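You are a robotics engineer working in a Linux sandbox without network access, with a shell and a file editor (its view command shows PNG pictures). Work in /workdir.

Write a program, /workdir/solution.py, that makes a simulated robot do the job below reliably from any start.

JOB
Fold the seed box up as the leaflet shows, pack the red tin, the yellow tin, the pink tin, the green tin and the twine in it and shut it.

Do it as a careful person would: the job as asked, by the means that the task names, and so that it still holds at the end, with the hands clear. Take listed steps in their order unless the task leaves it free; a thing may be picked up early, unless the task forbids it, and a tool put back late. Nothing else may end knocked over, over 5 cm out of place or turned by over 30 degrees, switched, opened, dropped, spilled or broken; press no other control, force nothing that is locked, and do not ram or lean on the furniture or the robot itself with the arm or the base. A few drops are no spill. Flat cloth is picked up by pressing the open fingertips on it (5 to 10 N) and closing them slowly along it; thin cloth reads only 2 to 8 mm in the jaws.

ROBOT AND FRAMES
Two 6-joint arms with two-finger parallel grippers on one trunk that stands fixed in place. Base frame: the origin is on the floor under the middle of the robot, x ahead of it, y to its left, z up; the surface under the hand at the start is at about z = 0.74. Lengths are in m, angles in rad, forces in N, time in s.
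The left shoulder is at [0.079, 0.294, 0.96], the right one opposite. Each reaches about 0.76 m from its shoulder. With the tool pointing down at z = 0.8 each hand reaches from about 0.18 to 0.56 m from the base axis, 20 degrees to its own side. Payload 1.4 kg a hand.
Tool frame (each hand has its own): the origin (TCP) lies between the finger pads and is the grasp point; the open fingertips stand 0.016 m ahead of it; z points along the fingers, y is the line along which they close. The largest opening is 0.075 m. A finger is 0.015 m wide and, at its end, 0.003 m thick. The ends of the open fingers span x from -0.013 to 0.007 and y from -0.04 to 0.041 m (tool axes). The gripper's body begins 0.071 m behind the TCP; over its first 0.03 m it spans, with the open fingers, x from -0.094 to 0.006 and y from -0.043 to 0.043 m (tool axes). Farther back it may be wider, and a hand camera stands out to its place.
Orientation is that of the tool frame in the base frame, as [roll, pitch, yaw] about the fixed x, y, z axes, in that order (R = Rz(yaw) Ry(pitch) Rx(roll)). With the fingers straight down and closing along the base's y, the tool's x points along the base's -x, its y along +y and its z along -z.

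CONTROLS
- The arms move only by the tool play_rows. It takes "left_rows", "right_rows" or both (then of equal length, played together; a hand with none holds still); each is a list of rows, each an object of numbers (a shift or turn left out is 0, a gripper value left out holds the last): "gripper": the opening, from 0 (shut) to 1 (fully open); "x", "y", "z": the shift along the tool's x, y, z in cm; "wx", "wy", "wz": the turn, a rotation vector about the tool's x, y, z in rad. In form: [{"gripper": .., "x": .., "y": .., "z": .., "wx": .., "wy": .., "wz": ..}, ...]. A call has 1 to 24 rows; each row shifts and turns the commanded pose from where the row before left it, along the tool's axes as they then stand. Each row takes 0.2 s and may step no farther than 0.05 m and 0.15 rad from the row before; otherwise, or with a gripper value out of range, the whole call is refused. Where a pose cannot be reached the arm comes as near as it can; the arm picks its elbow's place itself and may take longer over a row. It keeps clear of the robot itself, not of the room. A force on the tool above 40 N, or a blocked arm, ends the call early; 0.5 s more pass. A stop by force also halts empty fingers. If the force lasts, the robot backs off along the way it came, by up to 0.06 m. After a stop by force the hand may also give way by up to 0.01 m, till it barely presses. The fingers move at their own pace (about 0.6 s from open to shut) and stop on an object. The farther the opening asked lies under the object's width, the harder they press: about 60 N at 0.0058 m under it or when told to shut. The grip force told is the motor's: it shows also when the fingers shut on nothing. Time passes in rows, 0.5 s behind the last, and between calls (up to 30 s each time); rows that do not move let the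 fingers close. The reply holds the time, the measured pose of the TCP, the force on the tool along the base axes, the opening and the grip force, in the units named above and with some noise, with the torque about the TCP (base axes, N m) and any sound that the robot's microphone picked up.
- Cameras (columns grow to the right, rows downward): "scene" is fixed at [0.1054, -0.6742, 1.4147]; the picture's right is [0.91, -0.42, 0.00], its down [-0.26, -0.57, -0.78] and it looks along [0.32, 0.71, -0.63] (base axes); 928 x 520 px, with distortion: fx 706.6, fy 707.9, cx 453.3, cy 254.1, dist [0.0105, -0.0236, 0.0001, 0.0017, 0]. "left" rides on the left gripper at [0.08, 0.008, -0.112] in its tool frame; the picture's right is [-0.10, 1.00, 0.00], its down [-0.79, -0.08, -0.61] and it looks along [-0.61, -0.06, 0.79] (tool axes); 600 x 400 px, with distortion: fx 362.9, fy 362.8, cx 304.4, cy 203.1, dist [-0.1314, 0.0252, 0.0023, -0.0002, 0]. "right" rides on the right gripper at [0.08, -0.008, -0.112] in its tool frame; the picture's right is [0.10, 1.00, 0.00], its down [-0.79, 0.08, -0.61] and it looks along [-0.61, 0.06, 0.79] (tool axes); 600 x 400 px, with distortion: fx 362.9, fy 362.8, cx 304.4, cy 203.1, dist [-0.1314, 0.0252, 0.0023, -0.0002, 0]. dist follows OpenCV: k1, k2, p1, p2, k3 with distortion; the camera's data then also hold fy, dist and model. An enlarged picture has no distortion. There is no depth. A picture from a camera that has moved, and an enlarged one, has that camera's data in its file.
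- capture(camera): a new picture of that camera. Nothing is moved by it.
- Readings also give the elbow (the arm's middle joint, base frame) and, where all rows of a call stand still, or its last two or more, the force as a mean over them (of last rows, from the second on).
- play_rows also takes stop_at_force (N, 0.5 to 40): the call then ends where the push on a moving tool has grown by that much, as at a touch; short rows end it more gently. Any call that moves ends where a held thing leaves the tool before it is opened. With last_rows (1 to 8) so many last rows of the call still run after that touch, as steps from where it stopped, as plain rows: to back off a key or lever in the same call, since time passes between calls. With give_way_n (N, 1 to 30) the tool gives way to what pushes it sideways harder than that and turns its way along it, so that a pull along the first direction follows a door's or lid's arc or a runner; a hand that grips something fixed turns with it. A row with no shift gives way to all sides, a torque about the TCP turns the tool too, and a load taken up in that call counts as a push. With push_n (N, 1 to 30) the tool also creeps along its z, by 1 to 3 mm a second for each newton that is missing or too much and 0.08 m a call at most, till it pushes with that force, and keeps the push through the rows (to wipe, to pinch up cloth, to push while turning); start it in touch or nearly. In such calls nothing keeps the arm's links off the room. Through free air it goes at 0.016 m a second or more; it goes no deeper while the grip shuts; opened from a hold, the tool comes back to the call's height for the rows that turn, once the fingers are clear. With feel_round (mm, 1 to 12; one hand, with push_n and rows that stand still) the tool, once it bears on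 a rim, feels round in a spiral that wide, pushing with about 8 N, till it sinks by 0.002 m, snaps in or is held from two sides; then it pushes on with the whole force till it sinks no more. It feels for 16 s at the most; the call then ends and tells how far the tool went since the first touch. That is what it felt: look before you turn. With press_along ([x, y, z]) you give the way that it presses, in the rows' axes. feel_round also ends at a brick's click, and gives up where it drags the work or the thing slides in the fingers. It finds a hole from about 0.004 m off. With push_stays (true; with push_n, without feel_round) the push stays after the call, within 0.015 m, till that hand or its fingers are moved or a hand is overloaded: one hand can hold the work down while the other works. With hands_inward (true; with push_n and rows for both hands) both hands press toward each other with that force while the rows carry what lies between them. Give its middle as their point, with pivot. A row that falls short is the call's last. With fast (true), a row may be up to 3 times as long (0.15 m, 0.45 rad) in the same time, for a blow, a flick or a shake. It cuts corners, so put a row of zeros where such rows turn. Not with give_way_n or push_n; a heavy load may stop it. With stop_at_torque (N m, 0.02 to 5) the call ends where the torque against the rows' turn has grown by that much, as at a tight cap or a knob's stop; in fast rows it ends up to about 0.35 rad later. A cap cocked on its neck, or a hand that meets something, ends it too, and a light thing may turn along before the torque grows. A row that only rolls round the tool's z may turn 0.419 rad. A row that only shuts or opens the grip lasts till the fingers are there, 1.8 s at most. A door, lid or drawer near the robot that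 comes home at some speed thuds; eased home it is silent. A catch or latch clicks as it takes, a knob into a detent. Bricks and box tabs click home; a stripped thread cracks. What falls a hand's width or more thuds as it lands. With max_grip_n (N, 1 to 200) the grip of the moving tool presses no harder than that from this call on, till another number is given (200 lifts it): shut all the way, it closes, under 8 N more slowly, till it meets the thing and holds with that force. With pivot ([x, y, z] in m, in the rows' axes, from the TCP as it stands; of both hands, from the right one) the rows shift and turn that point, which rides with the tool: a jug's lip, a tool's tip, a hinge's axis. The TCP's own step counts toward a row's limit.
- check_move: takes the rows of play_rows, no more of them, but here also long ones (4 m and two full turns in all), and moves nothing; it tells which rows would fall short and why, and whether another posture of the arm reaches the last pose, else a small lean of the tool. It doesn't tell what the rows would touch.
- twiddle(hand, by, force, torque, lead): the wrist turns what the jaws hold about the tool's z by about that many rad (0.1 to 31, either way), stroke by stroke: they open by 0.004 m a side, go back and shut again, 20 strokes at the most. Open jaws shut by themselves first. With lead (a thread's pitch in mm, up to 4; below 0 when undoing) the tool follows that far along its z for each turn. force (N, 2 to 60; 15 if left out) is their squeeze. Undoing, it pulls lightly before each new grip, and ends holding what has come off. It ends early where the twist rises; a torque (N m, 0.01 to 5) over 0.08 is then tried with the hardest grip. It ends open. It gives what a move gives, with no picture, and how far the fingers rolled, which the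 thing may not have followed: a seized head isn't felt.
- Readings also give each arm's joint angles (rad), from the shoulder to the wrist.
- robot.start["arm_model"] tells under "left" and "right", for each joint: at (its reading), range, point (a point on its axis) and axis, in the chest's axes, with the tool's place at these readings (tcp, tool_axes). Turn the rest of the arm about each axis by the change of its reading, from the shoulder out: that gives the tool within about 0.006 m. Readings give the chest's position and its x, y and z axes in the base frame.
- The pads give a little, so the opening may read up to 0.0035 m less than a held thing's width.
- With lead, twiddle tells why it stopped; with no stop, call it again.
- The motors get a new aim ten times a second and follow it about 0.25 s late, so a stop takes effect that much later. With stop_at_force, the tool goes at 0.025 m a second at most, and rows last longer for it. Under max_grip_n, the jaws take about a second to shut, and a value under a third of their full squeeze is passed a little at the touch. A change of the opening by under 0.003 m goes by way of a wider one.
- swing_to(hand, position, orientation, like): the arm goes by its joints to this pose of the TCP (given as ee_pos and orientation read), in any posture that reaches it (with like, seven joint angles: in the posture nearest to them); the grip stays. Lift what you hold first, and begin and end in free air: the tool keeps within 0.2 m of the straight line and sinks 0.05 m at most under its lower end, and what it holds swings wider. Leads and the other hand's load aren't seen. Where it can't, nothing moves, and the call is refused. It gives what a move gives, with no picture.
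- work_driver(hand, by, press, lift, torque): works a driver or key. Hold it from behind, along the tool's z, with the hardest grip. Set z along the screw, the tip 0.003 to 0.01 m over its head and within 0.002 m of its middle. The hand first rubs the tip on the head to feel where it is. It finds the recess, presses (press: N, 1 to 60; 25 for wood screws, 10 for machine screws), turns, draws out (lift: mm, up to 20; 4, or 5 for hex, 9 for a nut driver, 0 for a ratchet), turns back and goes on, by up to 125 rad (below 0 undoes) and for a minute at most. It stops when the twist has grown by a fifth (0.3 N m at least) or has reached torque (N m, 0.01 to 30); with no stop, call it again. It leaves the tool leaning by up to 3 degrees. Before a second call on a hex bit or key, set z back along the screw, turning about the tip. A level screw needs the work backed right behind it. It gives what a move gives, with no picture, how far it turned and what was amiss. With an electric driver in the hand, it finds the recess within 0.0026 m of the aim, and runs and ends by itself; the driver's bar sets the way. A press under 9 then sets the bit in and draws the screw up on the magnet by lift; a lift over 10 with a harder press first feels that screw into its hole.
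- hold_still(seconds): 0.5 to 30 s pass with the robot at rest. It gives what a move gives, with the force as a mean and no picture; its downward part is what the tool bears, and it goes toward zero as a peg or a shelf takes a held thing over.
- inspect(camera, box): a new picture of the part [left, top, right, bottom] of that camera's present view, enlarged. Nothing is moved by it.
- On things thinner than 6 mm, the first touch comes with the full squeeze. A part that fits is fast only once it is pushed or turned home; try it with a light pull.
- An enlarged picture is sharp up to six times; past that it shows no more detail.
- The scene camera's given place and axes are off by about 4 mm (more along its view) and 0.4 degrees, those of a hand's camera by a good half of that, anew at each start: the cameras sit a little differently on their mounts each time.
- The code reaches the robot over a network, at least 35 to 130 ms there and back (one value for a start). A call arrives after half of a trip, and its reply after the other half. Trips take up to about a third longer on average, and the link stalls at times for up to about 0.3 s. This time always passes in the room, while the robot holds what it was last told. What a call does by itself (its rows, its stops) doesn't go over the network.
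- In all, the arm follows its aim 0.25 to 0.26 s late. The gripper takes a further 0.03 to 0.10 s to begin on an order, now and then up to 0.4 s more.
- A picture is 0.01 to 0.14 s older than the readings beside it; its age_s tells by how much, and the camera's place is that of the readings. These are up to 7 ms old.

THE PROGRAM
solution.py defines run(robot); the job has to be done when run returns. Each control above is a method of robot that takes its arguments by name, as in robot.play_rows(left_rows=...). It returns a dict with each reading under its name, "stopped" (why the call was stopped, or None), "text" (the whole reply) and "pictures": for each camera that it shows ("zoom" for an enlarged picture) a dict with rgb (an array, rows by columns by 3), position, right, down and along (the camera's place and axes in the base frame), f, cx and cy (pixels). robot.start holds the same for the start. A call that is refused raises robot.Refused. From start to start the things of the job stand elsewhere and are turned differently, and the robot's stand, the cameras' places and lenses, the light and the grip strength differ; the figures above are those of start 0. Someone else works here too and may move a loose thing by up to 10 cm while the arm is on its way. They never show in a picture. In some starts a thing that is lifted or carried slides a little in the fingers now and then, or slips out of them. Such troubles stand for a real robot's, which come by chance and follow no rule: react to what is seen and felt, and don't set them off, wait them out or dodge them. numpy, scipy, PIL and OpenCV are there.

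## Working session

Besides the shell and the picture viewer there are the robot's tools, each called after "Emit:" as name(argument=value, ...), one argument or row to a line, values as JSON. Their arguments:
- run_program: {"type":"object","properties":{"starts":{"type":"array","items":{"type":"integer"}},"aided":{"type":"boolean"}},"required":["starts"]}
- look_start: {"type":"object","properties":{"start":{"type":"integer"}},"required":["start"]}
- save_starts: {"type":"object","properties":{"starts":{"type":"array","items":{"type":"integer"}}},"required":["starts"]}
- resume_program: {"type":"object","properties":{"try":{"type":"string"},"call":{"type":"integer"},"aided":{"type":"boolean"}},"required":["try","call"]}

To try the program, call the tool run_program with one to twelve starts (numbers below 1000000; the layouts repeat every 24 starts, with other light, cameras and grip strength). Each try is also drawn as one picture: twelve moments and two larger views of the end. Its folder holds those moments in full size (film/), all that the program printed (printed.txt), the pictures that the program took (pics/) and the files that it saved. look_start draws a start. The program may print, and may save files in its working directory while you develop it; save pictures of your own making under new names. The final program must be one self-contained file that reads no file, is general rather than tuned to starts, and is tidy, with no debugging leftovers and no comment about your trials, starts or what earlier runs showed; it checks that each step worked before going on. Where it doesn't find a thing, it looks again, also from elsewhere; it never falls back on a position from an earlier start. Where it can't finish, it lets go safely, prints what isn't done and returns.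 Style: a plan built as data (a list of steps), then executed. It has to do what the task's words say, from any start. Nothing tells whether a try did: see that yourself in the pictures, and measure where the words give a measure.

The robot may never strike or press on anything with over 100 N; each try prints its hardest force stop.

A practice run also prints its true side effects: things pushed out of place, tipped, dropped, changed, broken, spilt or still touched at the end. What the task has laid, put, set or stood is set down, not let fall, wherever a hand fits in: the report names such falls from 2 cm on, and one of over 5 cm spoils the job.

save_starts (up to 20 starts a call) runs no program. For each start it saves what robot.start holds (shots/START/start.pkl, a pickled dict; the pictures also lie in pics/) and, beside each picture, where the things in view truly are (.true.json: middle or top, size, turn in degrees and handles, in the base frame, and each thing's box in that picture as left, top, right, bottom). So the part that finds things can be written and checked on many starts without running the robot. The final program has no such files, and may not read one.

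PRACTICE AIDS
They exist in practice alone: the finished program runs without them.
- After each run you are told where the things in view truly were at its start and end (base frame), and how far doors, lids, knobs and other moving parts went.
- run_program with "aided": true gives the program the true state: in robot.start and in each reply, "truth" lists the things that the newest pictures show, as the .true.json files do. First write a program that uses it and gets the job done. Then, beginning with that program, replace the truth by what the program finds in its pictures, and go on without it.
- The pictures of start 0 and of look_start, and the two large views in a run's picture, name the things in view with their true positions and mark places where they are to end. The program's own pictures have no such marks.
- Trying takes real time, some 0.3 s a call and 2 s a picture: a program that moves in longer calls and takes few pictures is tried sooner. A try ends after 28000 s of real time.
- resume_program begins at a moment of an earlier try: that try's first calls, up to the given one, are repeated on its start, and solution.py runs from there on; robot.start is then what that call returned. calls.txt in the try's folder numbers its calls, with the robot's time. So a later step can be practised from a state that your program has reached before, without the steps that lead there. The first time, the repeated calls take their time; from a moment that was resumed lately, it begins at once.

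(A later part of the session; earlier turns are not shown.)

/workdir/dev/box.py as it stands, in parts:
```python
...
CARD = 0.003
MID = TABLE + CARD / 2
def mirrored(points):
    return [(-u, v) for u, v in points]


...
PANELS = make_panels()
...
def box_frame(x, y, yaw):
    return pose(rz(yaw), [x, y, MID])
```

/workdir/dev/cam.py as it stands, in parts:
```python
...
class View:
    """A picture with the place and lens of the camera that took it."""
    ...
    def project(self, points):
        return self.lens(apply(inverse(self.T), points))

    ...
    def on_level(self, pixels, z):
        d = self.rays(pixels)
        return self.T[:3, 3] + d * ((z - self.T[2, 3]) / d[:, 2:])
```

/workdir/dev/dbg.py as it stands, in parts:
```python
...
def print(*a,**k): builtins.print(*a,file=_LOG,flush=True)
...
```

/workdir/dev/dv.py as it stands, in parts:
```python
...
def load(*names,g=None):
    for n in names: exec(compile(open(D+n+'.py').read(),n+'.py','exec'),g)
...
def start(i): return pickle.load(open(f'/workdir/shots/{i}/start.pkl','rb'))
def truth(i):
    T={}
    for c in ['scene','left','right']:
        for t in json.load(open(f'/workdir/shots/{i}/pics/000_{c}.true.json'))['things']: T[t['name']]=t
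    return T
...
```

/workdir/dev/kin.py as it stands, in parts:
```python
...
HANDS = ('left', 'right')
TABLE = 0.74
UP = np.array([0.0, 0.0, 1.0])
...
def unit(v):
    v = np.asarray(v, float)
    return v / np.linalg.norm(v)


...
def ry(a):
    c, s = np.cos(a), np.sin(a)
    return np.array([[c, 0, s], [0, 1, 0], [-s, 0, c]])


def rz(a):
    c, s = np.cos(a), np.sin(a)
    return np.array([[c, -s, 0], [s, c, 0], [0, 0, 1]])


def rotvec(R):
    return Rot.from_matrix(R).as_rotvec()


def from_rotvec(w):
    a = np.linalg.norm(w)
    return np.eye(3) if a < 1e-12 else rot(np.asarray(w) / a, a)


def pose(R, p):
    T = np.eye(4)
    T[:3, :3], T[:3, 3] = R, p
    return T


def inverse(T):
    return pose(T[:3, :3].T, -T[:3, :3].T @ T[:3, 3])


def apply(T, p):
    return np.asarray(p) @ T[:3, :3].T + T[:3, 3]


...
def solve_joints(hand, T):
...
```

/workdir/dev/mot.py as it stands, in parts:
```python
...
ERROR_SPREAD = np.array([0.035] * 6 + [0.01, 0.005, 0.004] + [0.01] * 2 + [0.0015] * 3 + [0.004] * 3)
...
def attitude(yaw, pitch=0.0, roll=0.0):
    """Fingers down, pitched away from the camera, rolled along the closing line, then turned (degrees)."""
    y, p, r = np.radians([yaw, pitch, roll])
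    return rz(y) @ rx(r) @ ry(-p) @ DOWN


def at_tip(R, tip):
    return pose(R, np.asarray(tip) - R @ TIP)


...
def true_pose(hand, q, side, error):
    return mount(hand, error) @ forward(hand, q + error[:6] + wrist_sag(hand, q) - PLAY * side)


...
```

```bash
cd /workdir/dev; cat > /tmp/r.py <<'EOF'
import sys; sys.path.insert(0,'/workdir/dev')
from dv import *
load('box','mot',g=globals())
def room(h,B,hinge,out,along,lean,flip,pitch,r=30):
    # out: direction angle (deg) in box frame
    F=B@pose(rz(np.radians(out)),np.array([*hinge,0])/1000)
    a=np.radians(90+lean)
    R=ry(-np.radians(lean))@attitude(-90*flip,pitch)
    T=F@at_tip(R,np.array([r*np.cos(a),along,r*np.sin(a)])/1000)
    q,rm=solve_joints(h,T); return rm,q
for name,hinge,out,al in [('near side',(-96.5,0),180,55),('far side',(96.5,0),0,55),('near wing',(-92.5,-215),180,30),('far wing',(92.5,-215),0,30),('flap',(0,-271),-90,50),('inner',(0,134),90,60)]:
  print(name)
  for x,y,yaw in [(.345,0,0),(.345,.1,0),(.345,.26,0),(.345,.1,-20),(.345,.1,20),(.37,.1,0),(.32,.1,0)]:
    B=box_frame(x,y,np.radians(yaw)); s=f'  {x} {y} {yaw}: '
    for h in HANDS:
        for pitches in ([0],[-20,20]):
            best=(-1,)
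            for flip in (1,-1):
                for along in (-al,0,al):
                    for pitch in pitches:
                        m=-1
                        for lean in range(0,71,5):
                            if room(h,B,hinge,out,along,lean,flip,pitch)[0]<0.06: break
                            m=lean
                        best=max(best,(m,flip,along,pitch))
            s+=f'{h[0]} {best} '
    print(s)
EOF
python3 /tmp/r.py
```

```text
near side
  0.345 0 0: l (40, -1, -55, 0) l (50, -1, 0, 20) r (40, 1, 55, 0) r (50, 1, 55, 20) 
  0.345 0.1 0: l (45, -1, 0, 0) l (60, 1, -55, -20) r (30, 1, 55, 0) r (50, 1, 55, 20) 
  0.345 0.26 0: l (55, 1, 0, 0) l (60, 1, 55, -20) r (-1, 1, 55, 0) r (15, 1, 55, 20) 
  0.345 0.1 -20: l (45, 1, 0, 0) l (50, 1, 55, -20) r (45, 1, 55, 0) r (70, 1, 55, 20) 
  0.345 0.1 20: l (55, -1, -55, 0) l (65, -1, 55, 20) r (25, 1, 55, 0) r (40, -1, 55, -20) 
  0.37 0.1 0: l (45, -1, -55, 0) l (55, 1, -55, -20) r (25, 1, 55, 0) r (45, 1, 55, 20) 
  0.32 0.1 0: l (50, -1, 0, 0) l (65, 1, -55, -20) r (35, 1, 55, 0) r (55, 1, 55, 20) 
far side
  0.345 0 0: l (70, 1, 55, 0) l (70, 1, 0, 20) r (70, -1, 0, 0) r (70, -1, 55, 20) 
  0.345 0.1 0: l (70, 1, 0, 0) l (70, 1, 55, -20) r (-1, 1, 55, 0) r (70, -1, 0, 20) 
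  0.345 0.26 0: l (60, 1, -55, 0) l (70, 1, -55, -20) r (-1, 1, 55, 0) r (-1, 1, 55, 20) 
  0.345 0.1 -20: l (70, 1, -55, 0) l (70, 1, 55, -20) r (70, -1, -55, 0) r (70, -1, 0, 20) 
  0.345 0.1 20: l (70, 1, 55, 0) l (70, 1, 55, -20) r (-1, 1, 55, 0) r (70, 1, 0, -20) 
  0.37 0.1 0: l (70, 1, 0, 0) l (70, 1, 55, -20) r (-1, 1, 55, 0) r (70, -1, -55, 20) 
  0.32 0.1 0: l (70, 1, 0, 0) l (70, 1, 55, -20) r (70, -1, -55, 0) r (70, -1, 0, 20) 
near wing
  0.345 0 0: l (-1, 1, 30, 0) l (20, -1, -30, 20) r (50, 1, 30, 0) r (60, -1, -30, -20) 
  0.345 0.1 0: l (20, -1, -30, 0) l (45, -1, -30, 20) r (45, 1, 30, 0) r (60, -1, 30, -20) 
  0.345 0.26 0: l (40, -1, 0, 0) l (50, -1, 30, 20) r (35, 1, 30, 0) r (50, 1, 30, 20) 
  0.345 0.1 -20: l (30, -1, -30, 0) l (40, -1, 30, 20) r (65, 1, 30, 0) r (70, 1, 30, 20) 
  0.345 0.1 20: l (0, -1, -30, 0) l (45, -1, -30, 20) r (30, 1, 30, 0) r (35, 1, 0, 20) 
  0.37 0.1 0: l (15, -1, -30, 0) l (40, -1, -30, 20) r (40, 1, 30, 0) r (55, -1, 30, -20) 
  0.32 0.1 0: l (25, -1, -30, 0) l (50, -1, -30, 20) r (50, 1, 30, 0) r (65, -1, 30, -20) 
far wing
  0.345 0 0: l (-1, 1, 30, 0) l (-1, 1, 30, 20) r (65, -1, 30, 0) r (70, -1, 30, -20) 
  0.345 0.1 0: l (-1, 1, 30, 0) l (70, 1, 30, 20) r (70, -1, 30, 0) r (70, -1, 30, -20) 
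  0.345 0.26 0: l (70, 1, 30, 0) l (70, 1, 30, -20) r (70, -1, -30, 0) r (70, -1, 30, 20) 
  0.345 0.1 -20: l (-1, 1, 30, 0) l (70, 1, 30, 20) r (70, -1, 30, 0) r (70, -1, 30, 20) 
  0.345 0.1 20: l (-1, 1, 30, 0) l (70, 1, 30, 20) r (70, -1, 30, 0) r (70, 1, 30, 20) 
  0.37 0.1 0: l (-1, 1, 30, 0) l (70, 1, 30, 20) r (70, -1, 30, 0) r (70, -1, 0, -20) 
  0.32 0.1 0: l (-1, 1, 30, 0) l (70, 1, 30, 20) r (70, -1, 30, 0) r (70, -1, 30, -20) 
flap
  0.345 0 0: l (-1, 1, 50, 0) l (-1, 1, 50, 20) r (65, -1, 0, 0) r (70, -1, 50, 20) 
  0.345 0.1 0: l (70, 1, -50, 0) l (70, 1, 0, -20) r (50, -1, -50, 0) r (60, -1, 50, 20) 
  0.345 0.26 0: l (70, -1, 50, 0) l (70, -1, 50, 20) r (25, -1, -50, 0) r (35, -1, 0, 20) 
  0.345 0.1 -20: l (70, -1, 0, 0) l (70, -1, 50, 20) r (50, 1, 0, 0) r (55, 1, 50, -20) 
  0.345 0.1 20: l (-1, 1, 50, 0) l (-1, 1, 50, 20) r (60, -1, -50, 0) r (70, -1, 50, 20) 
  0.37 0.1 0: l (-1, 1, 50, 0) l (70, 1, -50, -20) r (50, -1, -50, 0) r (60, -1, 50, 20) 
  0.32 0.1 0: l (70, 1, -50, 0) l (70, 1, 0, -20) r (55, -1, -50, 0) r (65, -1, -50, 20) 
inner
  0.345 0 0: l (45, 1, 60, 0) l (55, 1, 60, 20) r (70, 1, 60, 0) r (70, 1, 0, 20) 
  0.345 0.1 0: l (60, 1, 60, 0) l (70, 1, 60, 20) r (-1, 1, 60, 0) r (-1, 1, 60, 20) 
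  0.345 0.26 0: l (70, 1, 60, 0) l (70, 1, 60, 20) r (-1, 1, 60, 0) r (-1, 1, 60, 20) 
  0.345 0.1 -20: l (70, 1, 60, 0) l (70, 1, 60, 20) r (-1, 1, 60, 0) r (-1, 1, 60, 20) 
  0.345 0.1 20: l (55, 1, 60, 0) l (65, -1, 60, -20) r (-1, 1, 60, 0) r (70, 1, 60, 20) 
  0.37 0.1 0: l (60, 1, 60, 0) l (70, 1, 60, 20) r (-1, 1, 60, 0) r (-1, 1, 60, 20) 
  0.32 0.1 0: l (65, 1, 60, 0) l (70, 1, 60, 20) r (-1, 1, 60, 0) r (-1, 1, 60, 20) 
```

```bash
cd /workdir/dev; cat > flat.py <<'EOF'
from scipy import ndimage as ndi
from scipy.optimize import least_squares


def make_marks():
    """Points on the flat blank's dark lines (creases, slits, slots) and on its outline, with their normals."""
    lines = [((-30, 76.6), (30, 76.6)), ((-84, -271), (84, -271))] + [((-90, v), (90, v)) for v in (-127.8, -76.6, 127.8, 134.2)]
    half = [((96.5, -70), (96.5, 70)), ((92.5, -138), (92.5, -262)), ((103, 73.3), (143, 73.3)), ((103, -73.3), (143, -73.3)),
            ((98.5, 80), (98.5, 125)), ((98.5, -80), (98.5, -125)), ((38, 70.2), (70, 70.2))]
    spans = [(np.array(a) / 1000, np.array(b) / 1000, False) for a, b in lines + half + [mirrored(line) for line in half]]
    outlines = [(1000 * panel[3]).astype(np.float32) for panel in PANELS.values()]
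    for *_, outline in PANELS.values():
        for a, b in zip(outline, np.roll(outline, -1, 0)):
            beside = 1000 * (a + b) / 2 + 5 * unit(b - a)[::-1] * [1, -1]
            if np.linalg.norm(b - a) > 0.012 and all(cv2.pointPolygonTest(o, tuple(beside), False) < 0 for o in outlines):
                spans.append((a, b, True))
    marks = []
    for a, b, rim in spans:
        n, d = max(1, int(np.linalg.norm(b - a) / 0.008)), unit(b - a)
        marks += [[*(a + t * (b - a)), CARD / 2, d[1], -d[0], 0, rim] for t in (np.arange(n) + 0.5) / n]
    marks = np.array(marks)
    return marks[:, :3], marks[:, 3:6], marks[:, 6] > 0


MARKS, MARK_NORMALS, ON_RIM = make_marks()


def tones(rgb):
    """Log brightness, log warmth, and whether a pixel may be card or table."""
    log = np.log(rgb.astype(np.float32) + 4)
    light, warmth = log.mean(2), log[..., 0] - log[..., 2]
    bright = light > np.percentile(light, 60) - 0.3
    wooden = (warmth > 0.5 * np.median(warmth[bright])) & (light > np.median(light[bright]) - 0.9)
    wooden = cv2.morphologyEx(wooden.astype(np.uint8), cv2.MORPH_CLOSE, np.ones((7, 7)))
    return np.dstack([light, warmth, cv2.erode(wooden, np.ones((5, 5)))]).astype(np.float32)


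def sample(view, image, points):
    pixels = view.project(points).astype(np.float32).reshape(len(points), -1, 2)
    found = cv2.remap(image, pixels[..., 0], pixels[..., 1], cv2.INTER_LINEAR)
    return found.reshape(points.shape[:-1] + image.shape[2:])


def search_blank(view):
    """The place of the flat blank that fits the picture best, from anywhere on the table."""
    cell, corner = 0.002, np.array([-0.25, -0.65])
    x, y = np.meshgrid(corner[0] + cell * np.arange(600), corner[1] + cell * np.arange(750), indexing='ij')
    light, warmth, wooden = np.moveaxis(sample(view, tones(view.rgb), np.dstack([x, y, 0 * x + TABLE + CARD])), 2, 0)
    wooden = ndi.minimum_filter(wooden, 5) > 0.99
    xx, xy, yy = (ndi.gaussian_filter(light, 1.0, order=o) / 0.015 for o in ((2, 0), (1, 1), (0, 2)))
    gx, gy = (ndi.gaussian_filter(warmth, 1.0, order=o) / 0.03 for o in ((1, 0), (0, 1)))
    square = np.abs(MARK_NORMALS).max(1) > 0.99
    kinds, kind_of = np.unique(np.c_[np.where(ON_RIM[:, None], MARK_NORMALS, np.abs(MARK_NORMALS)), ON_RIM][square].round(),
                               axis=0, return_inverse=True)
    best = (-np.inf, None)
    for yaw in np.radians(np.arange(-60, 61, 2.5)):
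        maps = []
        for *normal, rim in kinds:
            a, b, _ = rz(yaw) @ normal
            response = -(a * gx + b * gy) if rim else a * a * xx + 2 * a * b * xy + b * b * yy
            maps.append(cv2.blur(cv2.dilate(np.tanh(response).astype(np.float32), np.ones((4, 4))) - 0.3, (3, 3)) * wooden)
        cells = np.round(MARKS[square] @ rz(yaw).T / cell).astype(int)
        score = sum(maps[k][200 + i:420 + i, 200 + j:550 + j] for k, (i, j, _) in zip(kind_of.ravel(), cells))
        if score.max() > best[0]:
            where = corner + cell * (np.array(np.unravel_index(score.argmax(), score.shape)) + 200)
            best = (score.max(), box_frame(*where, yaw))
    return best[1]


def mark_responses(view, image, box, span):
    """How much the picture looks like each mark, at offsets across the mark."""
    step, pad = 0.0005, 12
    offsets = step * np.arange(-int(span / step) - pad, int(span / step) + pad + 1)
    along = np.cross(UP, MARK_NORMALS)[:, None, None] * np.linspace(-0.004, 0.004, 9)[:, None]
    strips = sample(view, image, apply(box, MARKS[:, None, None] + offsets[:, None, None] * MARK_NORMALS[:, None, None] + along))
    seen = ndi.minimum_filter1d(strips[..., 2].min(2), 13, axis=1) > 0.99
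    ridge = ndi.gaussian_filter1d(strips[..., 0].mean(2), 3, axis=1, order=2) * 750
    edge = -ndi.gaussian_filter1d(strips[..., 1].mean(2), 2, axis=1, order=1) * 80
    return offsets[pad:-pad], (np.tanh(np.where(ON_RIM[:, None], edge, ridge)) * seen)[:, pad:-pad], seen[:, len(offsets) // 2]


def nearest_peaks(offsets, response, reach):
    """For each row the offset and height of the best peak near zero."""
    inner, before, after = response[:, 1:-1], response[:, :-2], response[:, 2:]
    peaks = np.where((inner >= before) & (inner >= after), inner, 0) * np.exp(-0.5 * (offsets[1:-1] / reach) ** 2)
    at = np.arange(len(response)), peaks.argmax(1)
    a, b, c = before[at], inner[at], after[at]
    shift = np.clip(0.5 * (a - c) / np.minimum(a - 2 * b + c, -1e-6), -1, 1)
    return offsets[1:-1][at[1]] + shift * (offsets[1] - offsets[0]), np.where(peaks[at] > 0.02, b, 0)


def nudged(T, x):
    return T @ pose(from_rotvec(x[3:]), x[:3])


def place_camera(view, box):
    """The camera's pose in the flat blank's frame and its covariance, or None where the picture does not fit."""
    image, view = tones(view.rgb), copy.copy(view)
    offsets, response, _ = mark_responses(view, image, box, 0.05)
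    response = ndi.gaussian_filter1d(ndi.maximum_filter1d(response, 7, axis=1), 2, axis=1)
    pivot = apply(inverse(box), view.on_level([[300, 100]], MID)[0])
    shifts = np.arange(-0.03, 0.031, 0.002)
    trials = np.stack(np.meshgrid(shifts, shifts, np.radians(np.arange(-7, 7.1))), -1).reshape(-1, 3)
    across = trials[:, :2] @ MARK_NORMALS[:, :2].T + trials[:, 2:] * np.cross(MARKS - pivot, MARK_NORMALS)[:, 2]
    index = np.clip(np.round((across - offsets[0]) / 0.0005).astype(int), 0, len(offsets) - 1)
    du, dv, turn = trials[response[np.arange(len(MARKS)), index].sum(1).argmax()]
    first = inverse(pose(rz(turn), pivot - rz(turn) @ pivot + [du, dv, 0])) @ inverse(box) @ view.T
    x, prior = np.zeros(6), np.diag([0.02 ** -2] * 3 + [0.1 ** -2] * 3)
    for reach in (0.006, 0.004, 0.003, 0.002, 0.002, 0.0015, 0.0015):
        view.T = box @ nudged(first, x)
        offsets, response, seen = mark_responses(view, image, box, 0.012)
        found, height = nearest_peaks(offsets, response, 1.5 * reach)
        used = height > 0.3
        if used.sum() < 30:
            return None
        rays = view.rays(view.project(apply(box, MARKS[used] + found[used, None] * MARK_NORMALS[used]))) @ view.T[:3, :3]

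        def misses(x):
            T = nudged(first, x)
            d = rays @ T[:3, :3].T
            return np.sum((T[:3, 3] + d * ((CARD / 2 - T[2, 3]) / d[:, 2:]) - MARKS[used]) * MARK_NORMALS[used], 1)
        for _ in range(4):
            miss = misses(x)
            J = np.array([(misses(x + 1e-5 * d) - miss) / 1e-5 for d in np.eye(6)]).T
            weight = height[used] / (1 + (2 * miss / reach) ** 2) ** 2 / 0.001 ** 2
            information = J.T @ (J * weight[:, None]) + prior
            x = x - np.linalg.solve(information, J.T @ (weight * miss) + prior @ x)
    fitting = np.sum(np.abs(miss) < 0.001)
    if DEV: print('  place_camera', fitting, used.sum(), seen.sum())
    if fitting < max(40, 0.5 * seen.sum(), 0.62 * used.sum()):
        return None
    return nudged(first, x), np.linalg.inv(information)


def camera_pose(hand, q, side, lens_mount, error):
    return nudged(true_pose(hand, q, side, error) @ lens_mount, error[11:])


def calibrate(shots, boxes):
    """Fits both arms' errors and the blank's places to the camera poses found over the flat blank."""
    roots = [np.linalg.cholesky(np.linalg.inv(0.5 * shot['spread'] + np.diag([0.0005] * 3 + [0.003] * 3) ** 2)).T for shot in shots]

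    def unpack(x):
        return dict(zip(HANDS, x[:34].reshape(2, 17) * ERROR_SPREAD)), [moved(B, d / 100) for B, d in zip(boxes, x[34:].reshape(-1, 3))]

    def misses(x):
        errors, places = unpack(x)
        parts = [x[:34], x[34:] * (GAUGE if DEV else 0.01)]
        for shot, root in zip(shots, roots):
            gap = inverse(camera_pose(*shot['posture'], errors[shot['posture'][0]])) @ places[shot['box']] @ shot['camera']
            parts.append(root @ np.r_[gap[:3, 3], rotvec(gap[:3, :3])])
        return np.concatenate(parts)
    x = least_squares(misses, np.zeros(34 + 3 * len(boxes)), loss='soft_l1', f_scale=2, max_nfev=40, ftol=1e-4).x
    if DEV: print('  calibrate', (np.linalg.norm(misses(x)[34 + 3 * len(boxes):].reshape(-1, 6), axis=1)).round(1))
    return unpack(x)
EOF
cat >> box.py <<'EOF'


def moved(box, change):
    return box @ box_frame(*change) @ pose(np.eye(3), [0, 0, -MID])


def yaw_of(T):
    return np.arctan2(T[1, 0], T[0, 0])
EOF
sed -i '1i import copy' kin.py
cat > /tmp/t.py <<'EOF'
import sys,time; sys.path.insert(0,'/workdir/dev')
from dv import *
DEV=True
load('box','mot','flat',g=globals())
for i in range(12):
    s=start(i); b=truth(i)['seed box']; v=View(s['pictures']['left']); t=time.time(); B=search_blank(v); t1=time.time()-t
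    r=place_camera(v,B)
    print(i,(B[:2,3]-b['centre'][:2])*1000,np.degrees(yaw_of(B))-(b['yaw']%360-180),r is not None,round(t1,1),round(time.time()-t-t1,1))
EOF
python3 /tmp/t.py
```

```text
  place_camera 133 156 155
0 [ 8. -3.] -0.4999999999999991 True 2.0 1.1
  place_camera 170 206 209
1 [-9. -3.] -1.5 True 2.7 1.3
  place_camera 166 185 184
2 [-12.  -7.] -3.5 True 2.6 1.1
  place_camera 160 186 186
3 [  7. -13.] 0.0 True 1.6 1.2
  place_camera 203 242 239
4 [-15.  -4.] -3.5 True 1.5 0.9
  place_camera 175 200 200
5 [ 2. -7.] 0.5000000000000009 True 1.4 0.8
  place_camera 208 252 251
6 [ 0. -9.] 3.0 True 1.4 0.8
  place_camera 156 179 175
7 [ -3. -13.] -1.0000000000000036 True 1.5 0.5
  place_camera 172 209 204
8 [  7. -10.] -0.5 True 1.7 1.0
  place_camera 174 208 206
9 [  8. -11.] 5.5 True 1.6 0.8
  place_camera 193 228 228
10 [ 18. -18.] 1.5 True 1.6 0.9
  place_camera 184 221 220
11 [-5. -6.] -2.5 True 1.5 0.8
```

```bash
cd /workdir; ls; ls dev runs; wc -l dev/*.py; cat dev/kin.py dev/cam.py dev/box.py
```

```text
__pycache__
dev
pics
runs
shots
solution.py
start0
dev:
box.py
cal.py
cam.py
dbg.py
dv.py
e1.py
e2.py
e3.py
e4.py
e5.py
e6.py
e7.py
e8.py
fake.py
flat.py
kin.py
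lg
log.pkl
mk
mon.py
mot.py
mot0.py
old_cal2.py
old_flat.py

runs:
002_start0
003_start0
004_start10
004_start5
005_start10
005_start5
006_start10
006_start5
007_start10
007_start5
008_start10
008_start5
009_start10
009_start5
010_start10
010_start5
011_start10
011_start5
   62 dev/box.py
    1 dev/cal.py
   37 dev/cam.py
   31 dev/dbg.py
   35 dev/dv.py
   22 dev/e1.py
   43 dev/e2.py
   30 dev/e3.py
   45 dev/e4.py
   36 dev/e5.py
   39 dev/e6.py
   45 dev/e7.py
   39 dev/e8.py
   24 dev/fake.py
  155 dev/flat.py
  114 dev/kin.py
    8 dev/mon.py
  183 dev/mot.py
   31 dev/mot0.py
   17 dev/old_cal2.py
   76 dev/old_flat.py
 1073 total
import copy
import numpy as np
from scipy.spatial.transform import Rotation as Rot

HANDS = ('left', 'right')
TABLE = 0.74
UP = np.array([0.0, 0.0, 1.0])
TIP = np.array([0.0, 0.0, 0.016])


def unit(v):
    v = np.asarray(v, float)
    return v / np.linalg.norm(v)


def rot(axis, angle):
    x, y, z = axis
    k = np.array([[0, -z, y], [z, 0, -x], [-y, x, 0.0]])
    return np.eye(3) + np.sin(angle) * k + (1 - np.cos(angle)) * k @ k


def rx(a):
    c, s = np.cos(a), np.sin(a)
    return np.array([[1, 0, 0], [0, c, -s], [0, s, c]])


def ry(a):
    c, s = np.cos(a), np.sin(a)
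    return np.array([[c, 0, s], [0, 1, 0], [-s, 0, c]])


def rz(a):
    c, s = np.cos(a), np.sin(a)
    return np.array([[c, -s, 0], [s, c, 0], [0, 0, 1]])


def rotvec(R):
    return Rot.from_matrix(R).as_rotvec()


def from_rotvec(w):
    a = np.linalg.norm(w)
    return np.eye(3) if a < 1e-12 else rot(np.asarray(w) / a, a)


def pose(R, p):
    T = np.eye(4)
    T[:3, :3], T[:3, 3] = R, p
    return T


def inverse(T):
    return pose(T[:3, :3].T, -T[:3, :3].T @ T[:3, 3])


def apply(T, p):
    return np.asarray(p) @ T[:3, :3].T + T[:3, 3]


SHOULDER = {'left': np.array([0.06, 0.3, 0.96]), 'right': np.array([0.06, -0.3, 0.96])}
UPPER, FORE, WRIST = 0.264, np.array([0.245, 0.0, 0.06]), 0.074
HAND = np.array([0.1663, 0.0, -0.044])
Q_LOW = np.array([-2.58, -1.536, -1.536, -1.536, -1.536, -2.059])
Q_HIGH = np.array([2.58, 2.059, 1.483, 1.536, 1.536, 2.059])


def read_joints(hand, reading):
    q = np.array(reading[hand + '_joint angles'], float)[[0, 1, 3, 4, 5, 6]] - [0, 0, np.pi / 2, 0, np.pi / 2, 0]
    return q * ([-1, 1, 1, 1, 1, -1] if hand == 'left' else [1, 1, 1, 1, -1, 1])


def chain(hand, q):
    R0 = rz(q[0])
    p1 = SHOULDER[hand] + R0[:, 0] * 0.02
    R1 = R0 @ ry(q[1])
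    p2 = p1 + R1[:, 2] * UPPER
    R2 = R1 @ ry(q[2])
    p3 = p2 + R2 @ FORE
    R3 = R2 @ ry(q[3])
    p4 = p3 + R3[:, 0] * WRIST
    R4 = R3 @ rz(q[4])
    R5 = R4 @ rx(q[5])
    points = np.array([SHOULDER[hand], p1, p2, p3, p4, p4])
    axes = np.array([UP, R0[:, 1], R0[:, 1], R0[:, 1], R3[:, 2], R4[:, 0]])
    return points, axes, pose(R5 @ ry(np.pi / 2), p4 + R5 @ HAND)


def forward(hand, q):
    return chain(hand, q)[2]


def jacobian(hand, q, tool_point=np.zeros(3)):
    points, axes, T = chain(hand, q)
    return np.vstack([np.cross(axes, apply(T, tool_point) - points).T, axes.T])


def solve_joints(hand, T):
    R5 = T[:3, :3] @ ry(-np.pi / 2)
    w = T[:3, 3] - R5 @ HAND - SHOULDER[hand]
    q0 = np.arctan2(w[1], w[0])
    M = rz(-q0) @ R5
    pitch = np.arctan2(-M[2, 0], M[0, 0])
    q4 = np.arcsin(np.clip(M[1, 0], -1, 1))
    N = rz(-q4) @ ry(-pitch) @ M
    r = np.hypot(w[0], w[1]) - 0.02 - WRIST * np.cos(pitch)
    z = w[2] + WRIST * np.sin(pitch)
    fore = np.hypot(FORE[0], FORE[2])
    c = (r * r + z * z - UPPER ** 2 - fore ** 2) / (2 * UPPER * fore)
    bend = np.arccos(np.clip(c, -1, 1))
    q1 = np.arctan2(r, z) - np.arctan2(fore * np.sin(bend), UPPER + fore * np.cos(bend))
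    q2 = bend - np.arctan2(FORE[0], FORE[2])
    q = np.array([q0, q1, q2, pitch - q1 - q2, q4, np.arctan2(N[2, 1], N[1, 1])])
    room = min(np.min(q - Q_LOW), np.min(Q_HIGH - q), bend - 0.15 if c < 1 else -0.15 - 3 * (c - 1))
    return q, room
import cv2


class View:
    """A picture with the place and lens of the camera that took it."""

    def __init__(self, picture, T=None):
        self.rgb = picture['rgb']
        R = np.array([picture['right'], picture['down'], picture['along']], float).T
        self.T = pose(Rot.from_matrix(R).as_matrix(), picture['position']) if T is None else T
        self.f = np.array([picture['f'], picture.get('fy', picture['f'])])
        self.c = np.array([picture['cx'], picture['cy']])
        self.dist = np.array(picture.get('dist', np.zeros(5)), float)
        self.size = np.array(self.rgb.shape[1::-1])

    def lens(self, q):
        z = np.maximum(q[..., 2], 1e-3)
        x, y = q[..., 0] / z, q[..., 1] / z
        k1, k2, p1, p2, k3 = self.dist
        r2 = np.minimum(x * x + y * y, 2.0)
        k = 1 + r2 * (k1 + r2 * (k2 + r2 * k3))
        xd = x * k + 2 * p1 * x * y + p2 * (r2 + 2 * x * x)
        yd = y * k + 2 * p2 * x * y + p1 * (r2 + 2 * y * y)
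        return np.stack([xd, yd], -1) * self.f + self.c

    def project(self, points):
        return self.lens(apply(inverse(self.T), points))

    def rays(self, pixels):
        K = np.array([[self.f[0], 0, self.c[0]], [0, self.f[1], self.c[1]], [0, 0, 1]])
        stop = (cv2.TERM_CRITERIA_COUNT, 20, 0)
        xy = cv2.undistortPointsIter(np.asarray(pixels, float).reshape(-1, 1, 2), K, self.dist, None, None, stop)[:, 0]
        return np.c_[xy, np.ones(len(xy))] @ self.T[:3, :3].T

    def on_level(self, pixels, z):
        d = self.rays(pixels)
        return self.T[:3, 3] + d * ((z - self.T[2, 3]) / d[:, 2:])
# The blank in its own frame (mm): u across it (far side positive), v toward the front wall, w up.
CARD = 0.003
MID = TABLE + CARD / 2


def mirrored(points):
    return [(-u, v) for u, v in points]


def both_halves(points):
    return points + mirrored(points)[::-1]


def make_panels():
    panels = {
        'floor': (None, (0, 0), (1, 0), both_halves([(96.5, -76.5), (96.5, 76.5)])),
        'front': ('floor', (0, 76.6), (1, 0), both_halves([(97, 76.6), (97, 127.8)])),
        'top': ('front', (0, 127.8), (1, 0), both_halves([(93.5, 127.8), (93.5, 134.2)])),
        'inner': ('top', (0, 134.2), (1, 0), both_halves([(93.5, 134.2), (91.5, 184)])),
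        'back': ('floor', (0, -76.6), (-1, 0), both_halves([(97, -127.8), (97, -76.6)])),
        'lid': ('back', (0, -127.8), (-1, 0), both_halves([(92.5, -271), (92.5, -127.8)])),
        'flap': ('lid', (0, -271), (-1, 0), both_halves([(74, -314.5), (86, -271)])),
    }
    ear = [(100, 73.3), (146, 73.3), (146, 114), (137, 132), (100, 132)]
    wing = [(92.5, -265), (134.5, -249), (134.5, -182), (123, -159), (109, -141.5), (92.5, -133.5)]
    for s, name in ((1, 'far'), (-1, 'near')):
        def put(points, t=1):
            return [(s * u, t * v) for u, v in points][::s * t]
        side = name + ' side'
        panels[side] = ('floor', (96.5 * s, 0), (0, -s), put([(96.5, -73.3), (148, -73.3), (148, 73.3), (96.5, 73.3)]))
        panels[name + ' front ear'] = (side, (0, 73.3), (1, 0), put(ear))
        panels[name + ' back ear'] = (side, (0, -73.3), (-1, 0), put(ear, -1))
        panels[name + ' wing'] = ('lid', (92.5 * s, 0), (0, -s), put(wing))
    return {k: (parent, np.array([*p, 0]) / 1000, np.array([*a, 0.0]), np.array(outline, float) / 1000)
            for k, (parent, p, a, outline) in panels.items()}


PANELS = make_panels()


def panel_frames(T, angles):
    """The place of each panel's flat coordinates, for a box at T with these fold angles (rad)."""
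    frames = {}
    for name, (parent, point, axis, _) in PANELS.items():
        if parent is None:
            frames[name] = T
        else:
            R = rot(axis, angles.get(name, 0.0))
            frames[name] = frames[parent] @ pose(R, point - R @ point)
    return frames


def box_frame(x, y, yaw):
    return pose(rz(yaw), [x, y, MID])


def moved(box, change):
    return box @ box_frame(*change) @ pose(np.eye(3), [0, 0, -MID])


def yaw_of(T):
    return np.arctan2(T[1, 0], T[0, 0])
```

```bash
cd /workdir; cat dev/mot.py dev/dbg.py dev/cal.py dev/mk dev/lg
```

```text
DOWN = np.diag([-1.0, 1.0, -1.0])
OPEN = 0.075
FRICTION = np.array([4.5, 13.5, 8.0, 4.5, 7.5, 7.5]) / 1000
STIFFNESS = np.array([80.0, 80.0, 80.0, 10.0, 10.0, 10.0])
PLAY = 0.0022
# An arm's errors: joint zeros, shift and tilt of its mount, shift and turn of its camera.
ERROR_SPREAD = np.array([0.035] * 6 + [0.01, 0.005, 0.004] + [0.01] * 2 + [0.0015] * 3 + [0.004] * 3)


class Trouble(Exception):
    pass


def attitude(yaw, pitch=0.0, roll=0.0):
    """Fingers down, pitched away from the camera, rolled along the closing line, then turned (degrees)."""
    y, p, r = np.radians([yaw, pitch, roll])
    return rz(y) @ rx(r) @ ry(-p) @ DOWN


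def at_tip(R, tip):
    return pose(R, np.asarray(tip) - R @ TIP)


def between(A, B, s):
    R = A[:3, :3] @ from_rotvec(s * rotvec(A[:3, :3].T @ B[:3, :3]))
    return at_tip(R, (1 - s) * apply(A, TIP) + s * apply(B, TIP))


def read_pose(hand, reading):
    return pose(Rot.from_euler('xyz', reading[hand + '_orientation']).as_matrix(), reading[hand + '_ee_pos'])


def mount(hand, error):
    R = from_rotvec([error[9], error[10], 0.0])
    return pose(R, SHOULDER[hand] - R @ SHOULDER[hand] + error[6:9])


def wrist_sag(hand, q):
    points, axes, T = chain(hand, q)
    torque = np.sum(np.cross(apply(T, [-0.035, 0, -0.11]) - points, [0, 0, -9.0]) * axes, 1)
    return np.tanh(torque / 0.05) * [0, 0, 0, 0.004, 0.002, 0.004]


def true_pose(hand, q, side, error):
    return mount(hand, error) @ forward(hand, q + error[:6] + wrist_sag(hand, q) - PLAY * side)


class Key:
    """Where a hand is to be: tool pose, opening (m) and the force it is to push with (N, base axes)."""

    def __init__(self, T, grip=None, push=(0, 0, 0), speed=0.15, by_joints=False, rest=0):
        self.T, self.grip, self.push = T, grip, np.array(push, float)
        self.speed, self.by_joints, self.rest = speed, by_joints, rest


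class Arm:
    def __init__(self, hand, reading):
        self.hand = hand
        self.error = np.zeros(17)
        self.side, self.bias, self.push = np.zeros(6), np.zeros(6), np.zeros(3)
        self.sent = read_pose(hand, reading)
        self.read(reading)
        self.aim = self.q.copy()
        self.grip = self.width

    def read(self, reading):
        self.q = solve_joints(self.hand, read_pose(self.hand, reading))[0]
        self.width = reading[self.hand + '_gripper_width']
        self.force = np.array(reading.get(self.hand + '_mean force', reading[self.hand + '_contact_force']))

    @property
    def T(self):
        return true_pose(self.hand, self.q, self.side, self.error)

    @property
    def tip(self):
        return apply(self.T, TIP)

    @property
    def goal(self):
        return true_pose(self.hand, self.aim, self.side, self.error)

    def needed(self):
        """The push that would bring the fingertips to their goal against what holds them now."""
        J = jacobian(self.hand, self.q, TIP)[:3]
        return self.push + np.linalg.solve(J / STIFFNESS @ J.T, apply(self.goal, TIP) - self.tip)

    def joints(self, T):
        q, room = solve_joints(self.hand, inverse(mount(self.hand, self.error)) @ T)
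        q = q - self.error[:6]
        return q - wrist_sag(self.hand, q), min(room + 0.03, np.min(q - Q_LOW), np.min(Q_HIGH - q))

    def row(self, q, push, grip):
        """The row that leads the joints to q, allowing for their friction and for the push."""
        self.side = np.clip(self.side + (q - self.aim - PLAY * self.side) / 0.004, -1, 1)
        self.aim, self.push = q + PLAY * self.side, push
        lead = jacobian(self.hand, q, TIP)[:3].T @ push / STIFFNESS
        command = np.clip(self.aim + FRICTION * self.side + self.bias + lead, Q_LOW + 0.005, Q_HIGH - 0.005)
        T = forward(self.hand, command)
        step = inverse(self.sent) @ T
        shift, turn = step[:3, 3], rotvec(step[:3, :3])
        share = min(1.0, 0.0495 / max(np.linalg.norm(shift), 1e-9), 0.149 / max(np.linalg.norm(turn), 1e-9))
        self.sent = self.sent @ pose(from_rotvec(turn * share), shift * share)
        row = dict(zip(('x', 'y', 'z', 'wx', 'wy', 'wz'), map(float, np.r_[100 * shift, turn] * share)))
        if grip is not None and abs(grip - self.grip) > 1e-6:
            self.grip = grip
            row['gripper'] = float(np.clip(grip / OPEN, 0, 1))
        return row


class Hands:
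    def __init__(self, robot):
        self.robot = robot
        self.reading = robot.start
        self.arm = {h: Arm(h, robot.start) for h in HANDS}

    def __getitem__(self, hand):
        return self.arm[hand]

    def take(self, reply):
        self.reading = reply
        for arm in self.arm.values():
            arm.read(reply)

    def play(self, rows, **options):
        count = len(next(iter(rows.values())))
        for k in range(0, count, 24):
            reply = self.robot.play_rows(**{h + '_rows': r[k:k + 24] for h, r in rows.items()}, **options)
            self.take(reply)
            if reply['stopped']:
                for arm in self.arm.values():
                    arm.sent, arm.aim, arm.push = read_pose(arm.hand, reply), arm.q.copy(), np.zeros(3)
            if reply['stopped'] or 'short' in reply['text']:
                print('!!', reply['stopped'], [l for l in reply['text'].split('\n') if 'short' in l])

    def move(self, paths, **options):
        """Leads each hand through its keys; the hands pass their n-th keys together."""
        rows = {h: [] for h in paths}
        for n in range(max(map(len, paths.values()))):
            keys = {h: path[min(n, len(path) - 1)] for h, path in paths.items()}
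            legs = {h: self.leg(self[h], key) for h, key in keys.items()}
            count = max(c for c, _ in legs.values())
            rest = max(key.rest for key in keys.values())
            for h, key in keys.items():
                arm, grip, push = self[h], self[h].grip, self[h].push
                for k in range(count + rest):
                    s = min(1.0, (k + 1) / count)
                    width = None if key.grip is None else grip + s * (key.grip - grip)
                    if width is not None and s < 1 and min(abs(width - arm.grip), abs(width - key.grip)) < 0.0035:
                        width = None
                    rows[h].append(arm.row(legs[h][1](s), push + s * (key.push - push), width))
        self.play(rows, **options)

    @staticmethod
    def leg(arm, key):
        A, start = arm.goal, arm.aim - PLAY * arm.side
        end, room = arm.joints(key.T)
        if room < -0.01:
            print('!! out of reach', arm.hand, round(room, 3), end.round(2))

        def joints(s):
            return start + s * (end - start) if key.by_joints else arm.joints(between(A, key.T, s))[0]
        poses = [forward(arm.hand, joints(s)) for s in np.linspace(0, 1, 5)]
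        way = 4 * max(np.linalg.norm(P[:3, 3] - Q[:3, 3]) for P, Q in zip(poses, poses[1:]))
        turn = 4 * max(np.linalg.norm(rotvec(P[:3, :3].T @ Q[:3, :3])) for P, Q in zip(poses, poses[1:]))
        return max(1, int(np.ceil(max(way / min(0.2 * key.speed, 0.042), turn / min(1.6 * key.speed, 0.13)) - 0.05))), joints

    def settle(self, hands, within=0.0012, tries=3):
        """Works off what the joints' friction has left of the way; only for hands that touch nothing."""
        for _ in range(tries):
            rows = {}
            for arm in map(self.arm.get, hands):
                if np.linalg.norm(apply(arm.goal, TIP) - arm.tip) > within:
                    miss, side = arm.aim - arm.q, arm.side.copy()
                    turned = (miss * side < 0) & (np.abs(miss) > 0.003)
                    arm.bias = np.clip(arm.bias + np.where(turned, 0.6, 1.0) * miss, -0.03, 0.03)
                    target = arm.aim - PLAY * side
                    arm.side = np.where(turned, np.sign(miss), side)
                    arm.aim = target + PLAY * arm.side
                    rows[arm.hand] = [arm.row(target, arm.push, None)]
            if not rows:
                break
            self.play(rows)
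import pickle, time, builtins
_LOG=open('log.txt','w')
def print(*a,**k): builtins.print(*a,file=_LOG,flush=True)
np.set_printoptions(precision=1, suppress=True, linewidth=200)
SHORT={'left side':'FS','right side':'NS','left front ear':'FFE','left back ear':'FBE','right front ear':'NFE','right back ear':'NBE','front wall':'front','wall top':'top','inner wall':'inner','back wall':'back','lid':'lid','lid flap':'flap','left lid wing':'FW','right lid wing':'NW'}
def tr(r):
    out=[]
    for t in r.get('truth') or []:
        if t['name']=='seed box': out.insert(0,f"box {t['centre']} {(t['yaw'])%360-180} tilt {t['tilt']}")
        elif t['name'][9:] in SHORT and t['name'].startswith('seed box'): out.append(f"{SHORT[t['name'][9:]]}={t['now']:.1f}")
    return " ".join(o for o in out if "=" not in o or abs(float(o.split("=")[1]))>0.55)
def true_box(r):
    P={t['name']:t for t in r['truth']}; b=P['seed box']
    return box_frame(b['centre'][0],b['centre'][1],np.radians(b['yaw']-180))
def rep(H,B,label,hands=HANDS):
    s=f"[{H.reading['time_s']:.0f}] {label}:"
    for h in hands:
        a=H[h]; t=apply(inverse(B),a.tip)*1000; g=apply(inverse(B),apply(a.goal,TIP))*1000
        s+=f" {h[0].upper()} tip {t} err {t-g} w {a.width*1000:.1f} need {B[:3,:3].T@a.needed()}"
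    print(s,'|',tr(H.reading), [l for l in H.reading['text'].split('\n') if 'sound' in l or 'click' in l or 'hear' in l] or '')
def snap(H,B,cam='scene',r=0.2,c=(0,0,0.02)):
    if cam=='scene':
        v=View(H.robot.start['pictures']['scene']) if 'scene' in H.robot.start.get('pictures',{}) else SCENE
        p=apply(B,c); u=v.project(p); k=r*v.f[0]/np.linalg.norm(p-v.T[:3,3])
        x=H.robot.inspect(camera='scene',box=[int(max(0,u[0]-k)),int(max(0,u[1]-k*.56)),int(min(927,u[0]+k)),int(min(519,u[1]+k*.56))])
    else: x=H.robot.capture(camera=cam)
    return x
def ang(H,name):
    for t in H.reading.get('truth') or []:
        if t['name'].startswith('seed box') and SHORT.get(t['name'][9:])==name: return t['now']
    return -1
CAL={(5, 'left'): [0.0013, 0.0049, 0.0173, -0.0007, 0.0164, -0.0114, 0.0029, -0.0027, 0.0011, -0.0034, -0.0077, 0.0005, -0.0025, 0.0009, -0.0026, -0.0026, -0.0028], (5, 'right'): [0.0088, 0.0276, -0.0024, -0.0147, -0.021, -0.0303, -0.0021, 0.0014, 0.0034, 0.0071, -0.0206, 0.0003, -0.0, 0.0025, -0.0084, -0.006, -0.0056], (10, 'left'): [-0.0091, 0.01, 0.0184, 0.0405, 0.0321, 0.0107, 0.0122, -0.0017, -0.0005, -0.0022, -0.0173, -0.001, -0.0013, -0.0015, 0.0004, -0.002, -0.0004], (10, 'right'): [-0.0066, 0.0227, 0.006, 0.0336, 0.0367, 0.0139, 0.0107, -0.0039, 0.0029, -0.0019, -0.0191, -0.0004, 0.0009, -0.0009, 0.0009, 0.0009, 0.0013]}
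#!/bin/bash
cd /workdir/dev; for f in "$@"; do cat $f.py; echo; echo; done > ../solution.py; python3 -m py_compile ../solution.py
#!/bin/bash
# lg RUN starts...
r=$1; shift; for s in "$@"; do echo "== $s"; cat /workdir/runs/${r}_start$s/log.txt | cut -c1-220 | sed 's/box \[[^]]*\] [-0-9.]* tilt 0 \?//'; done
```

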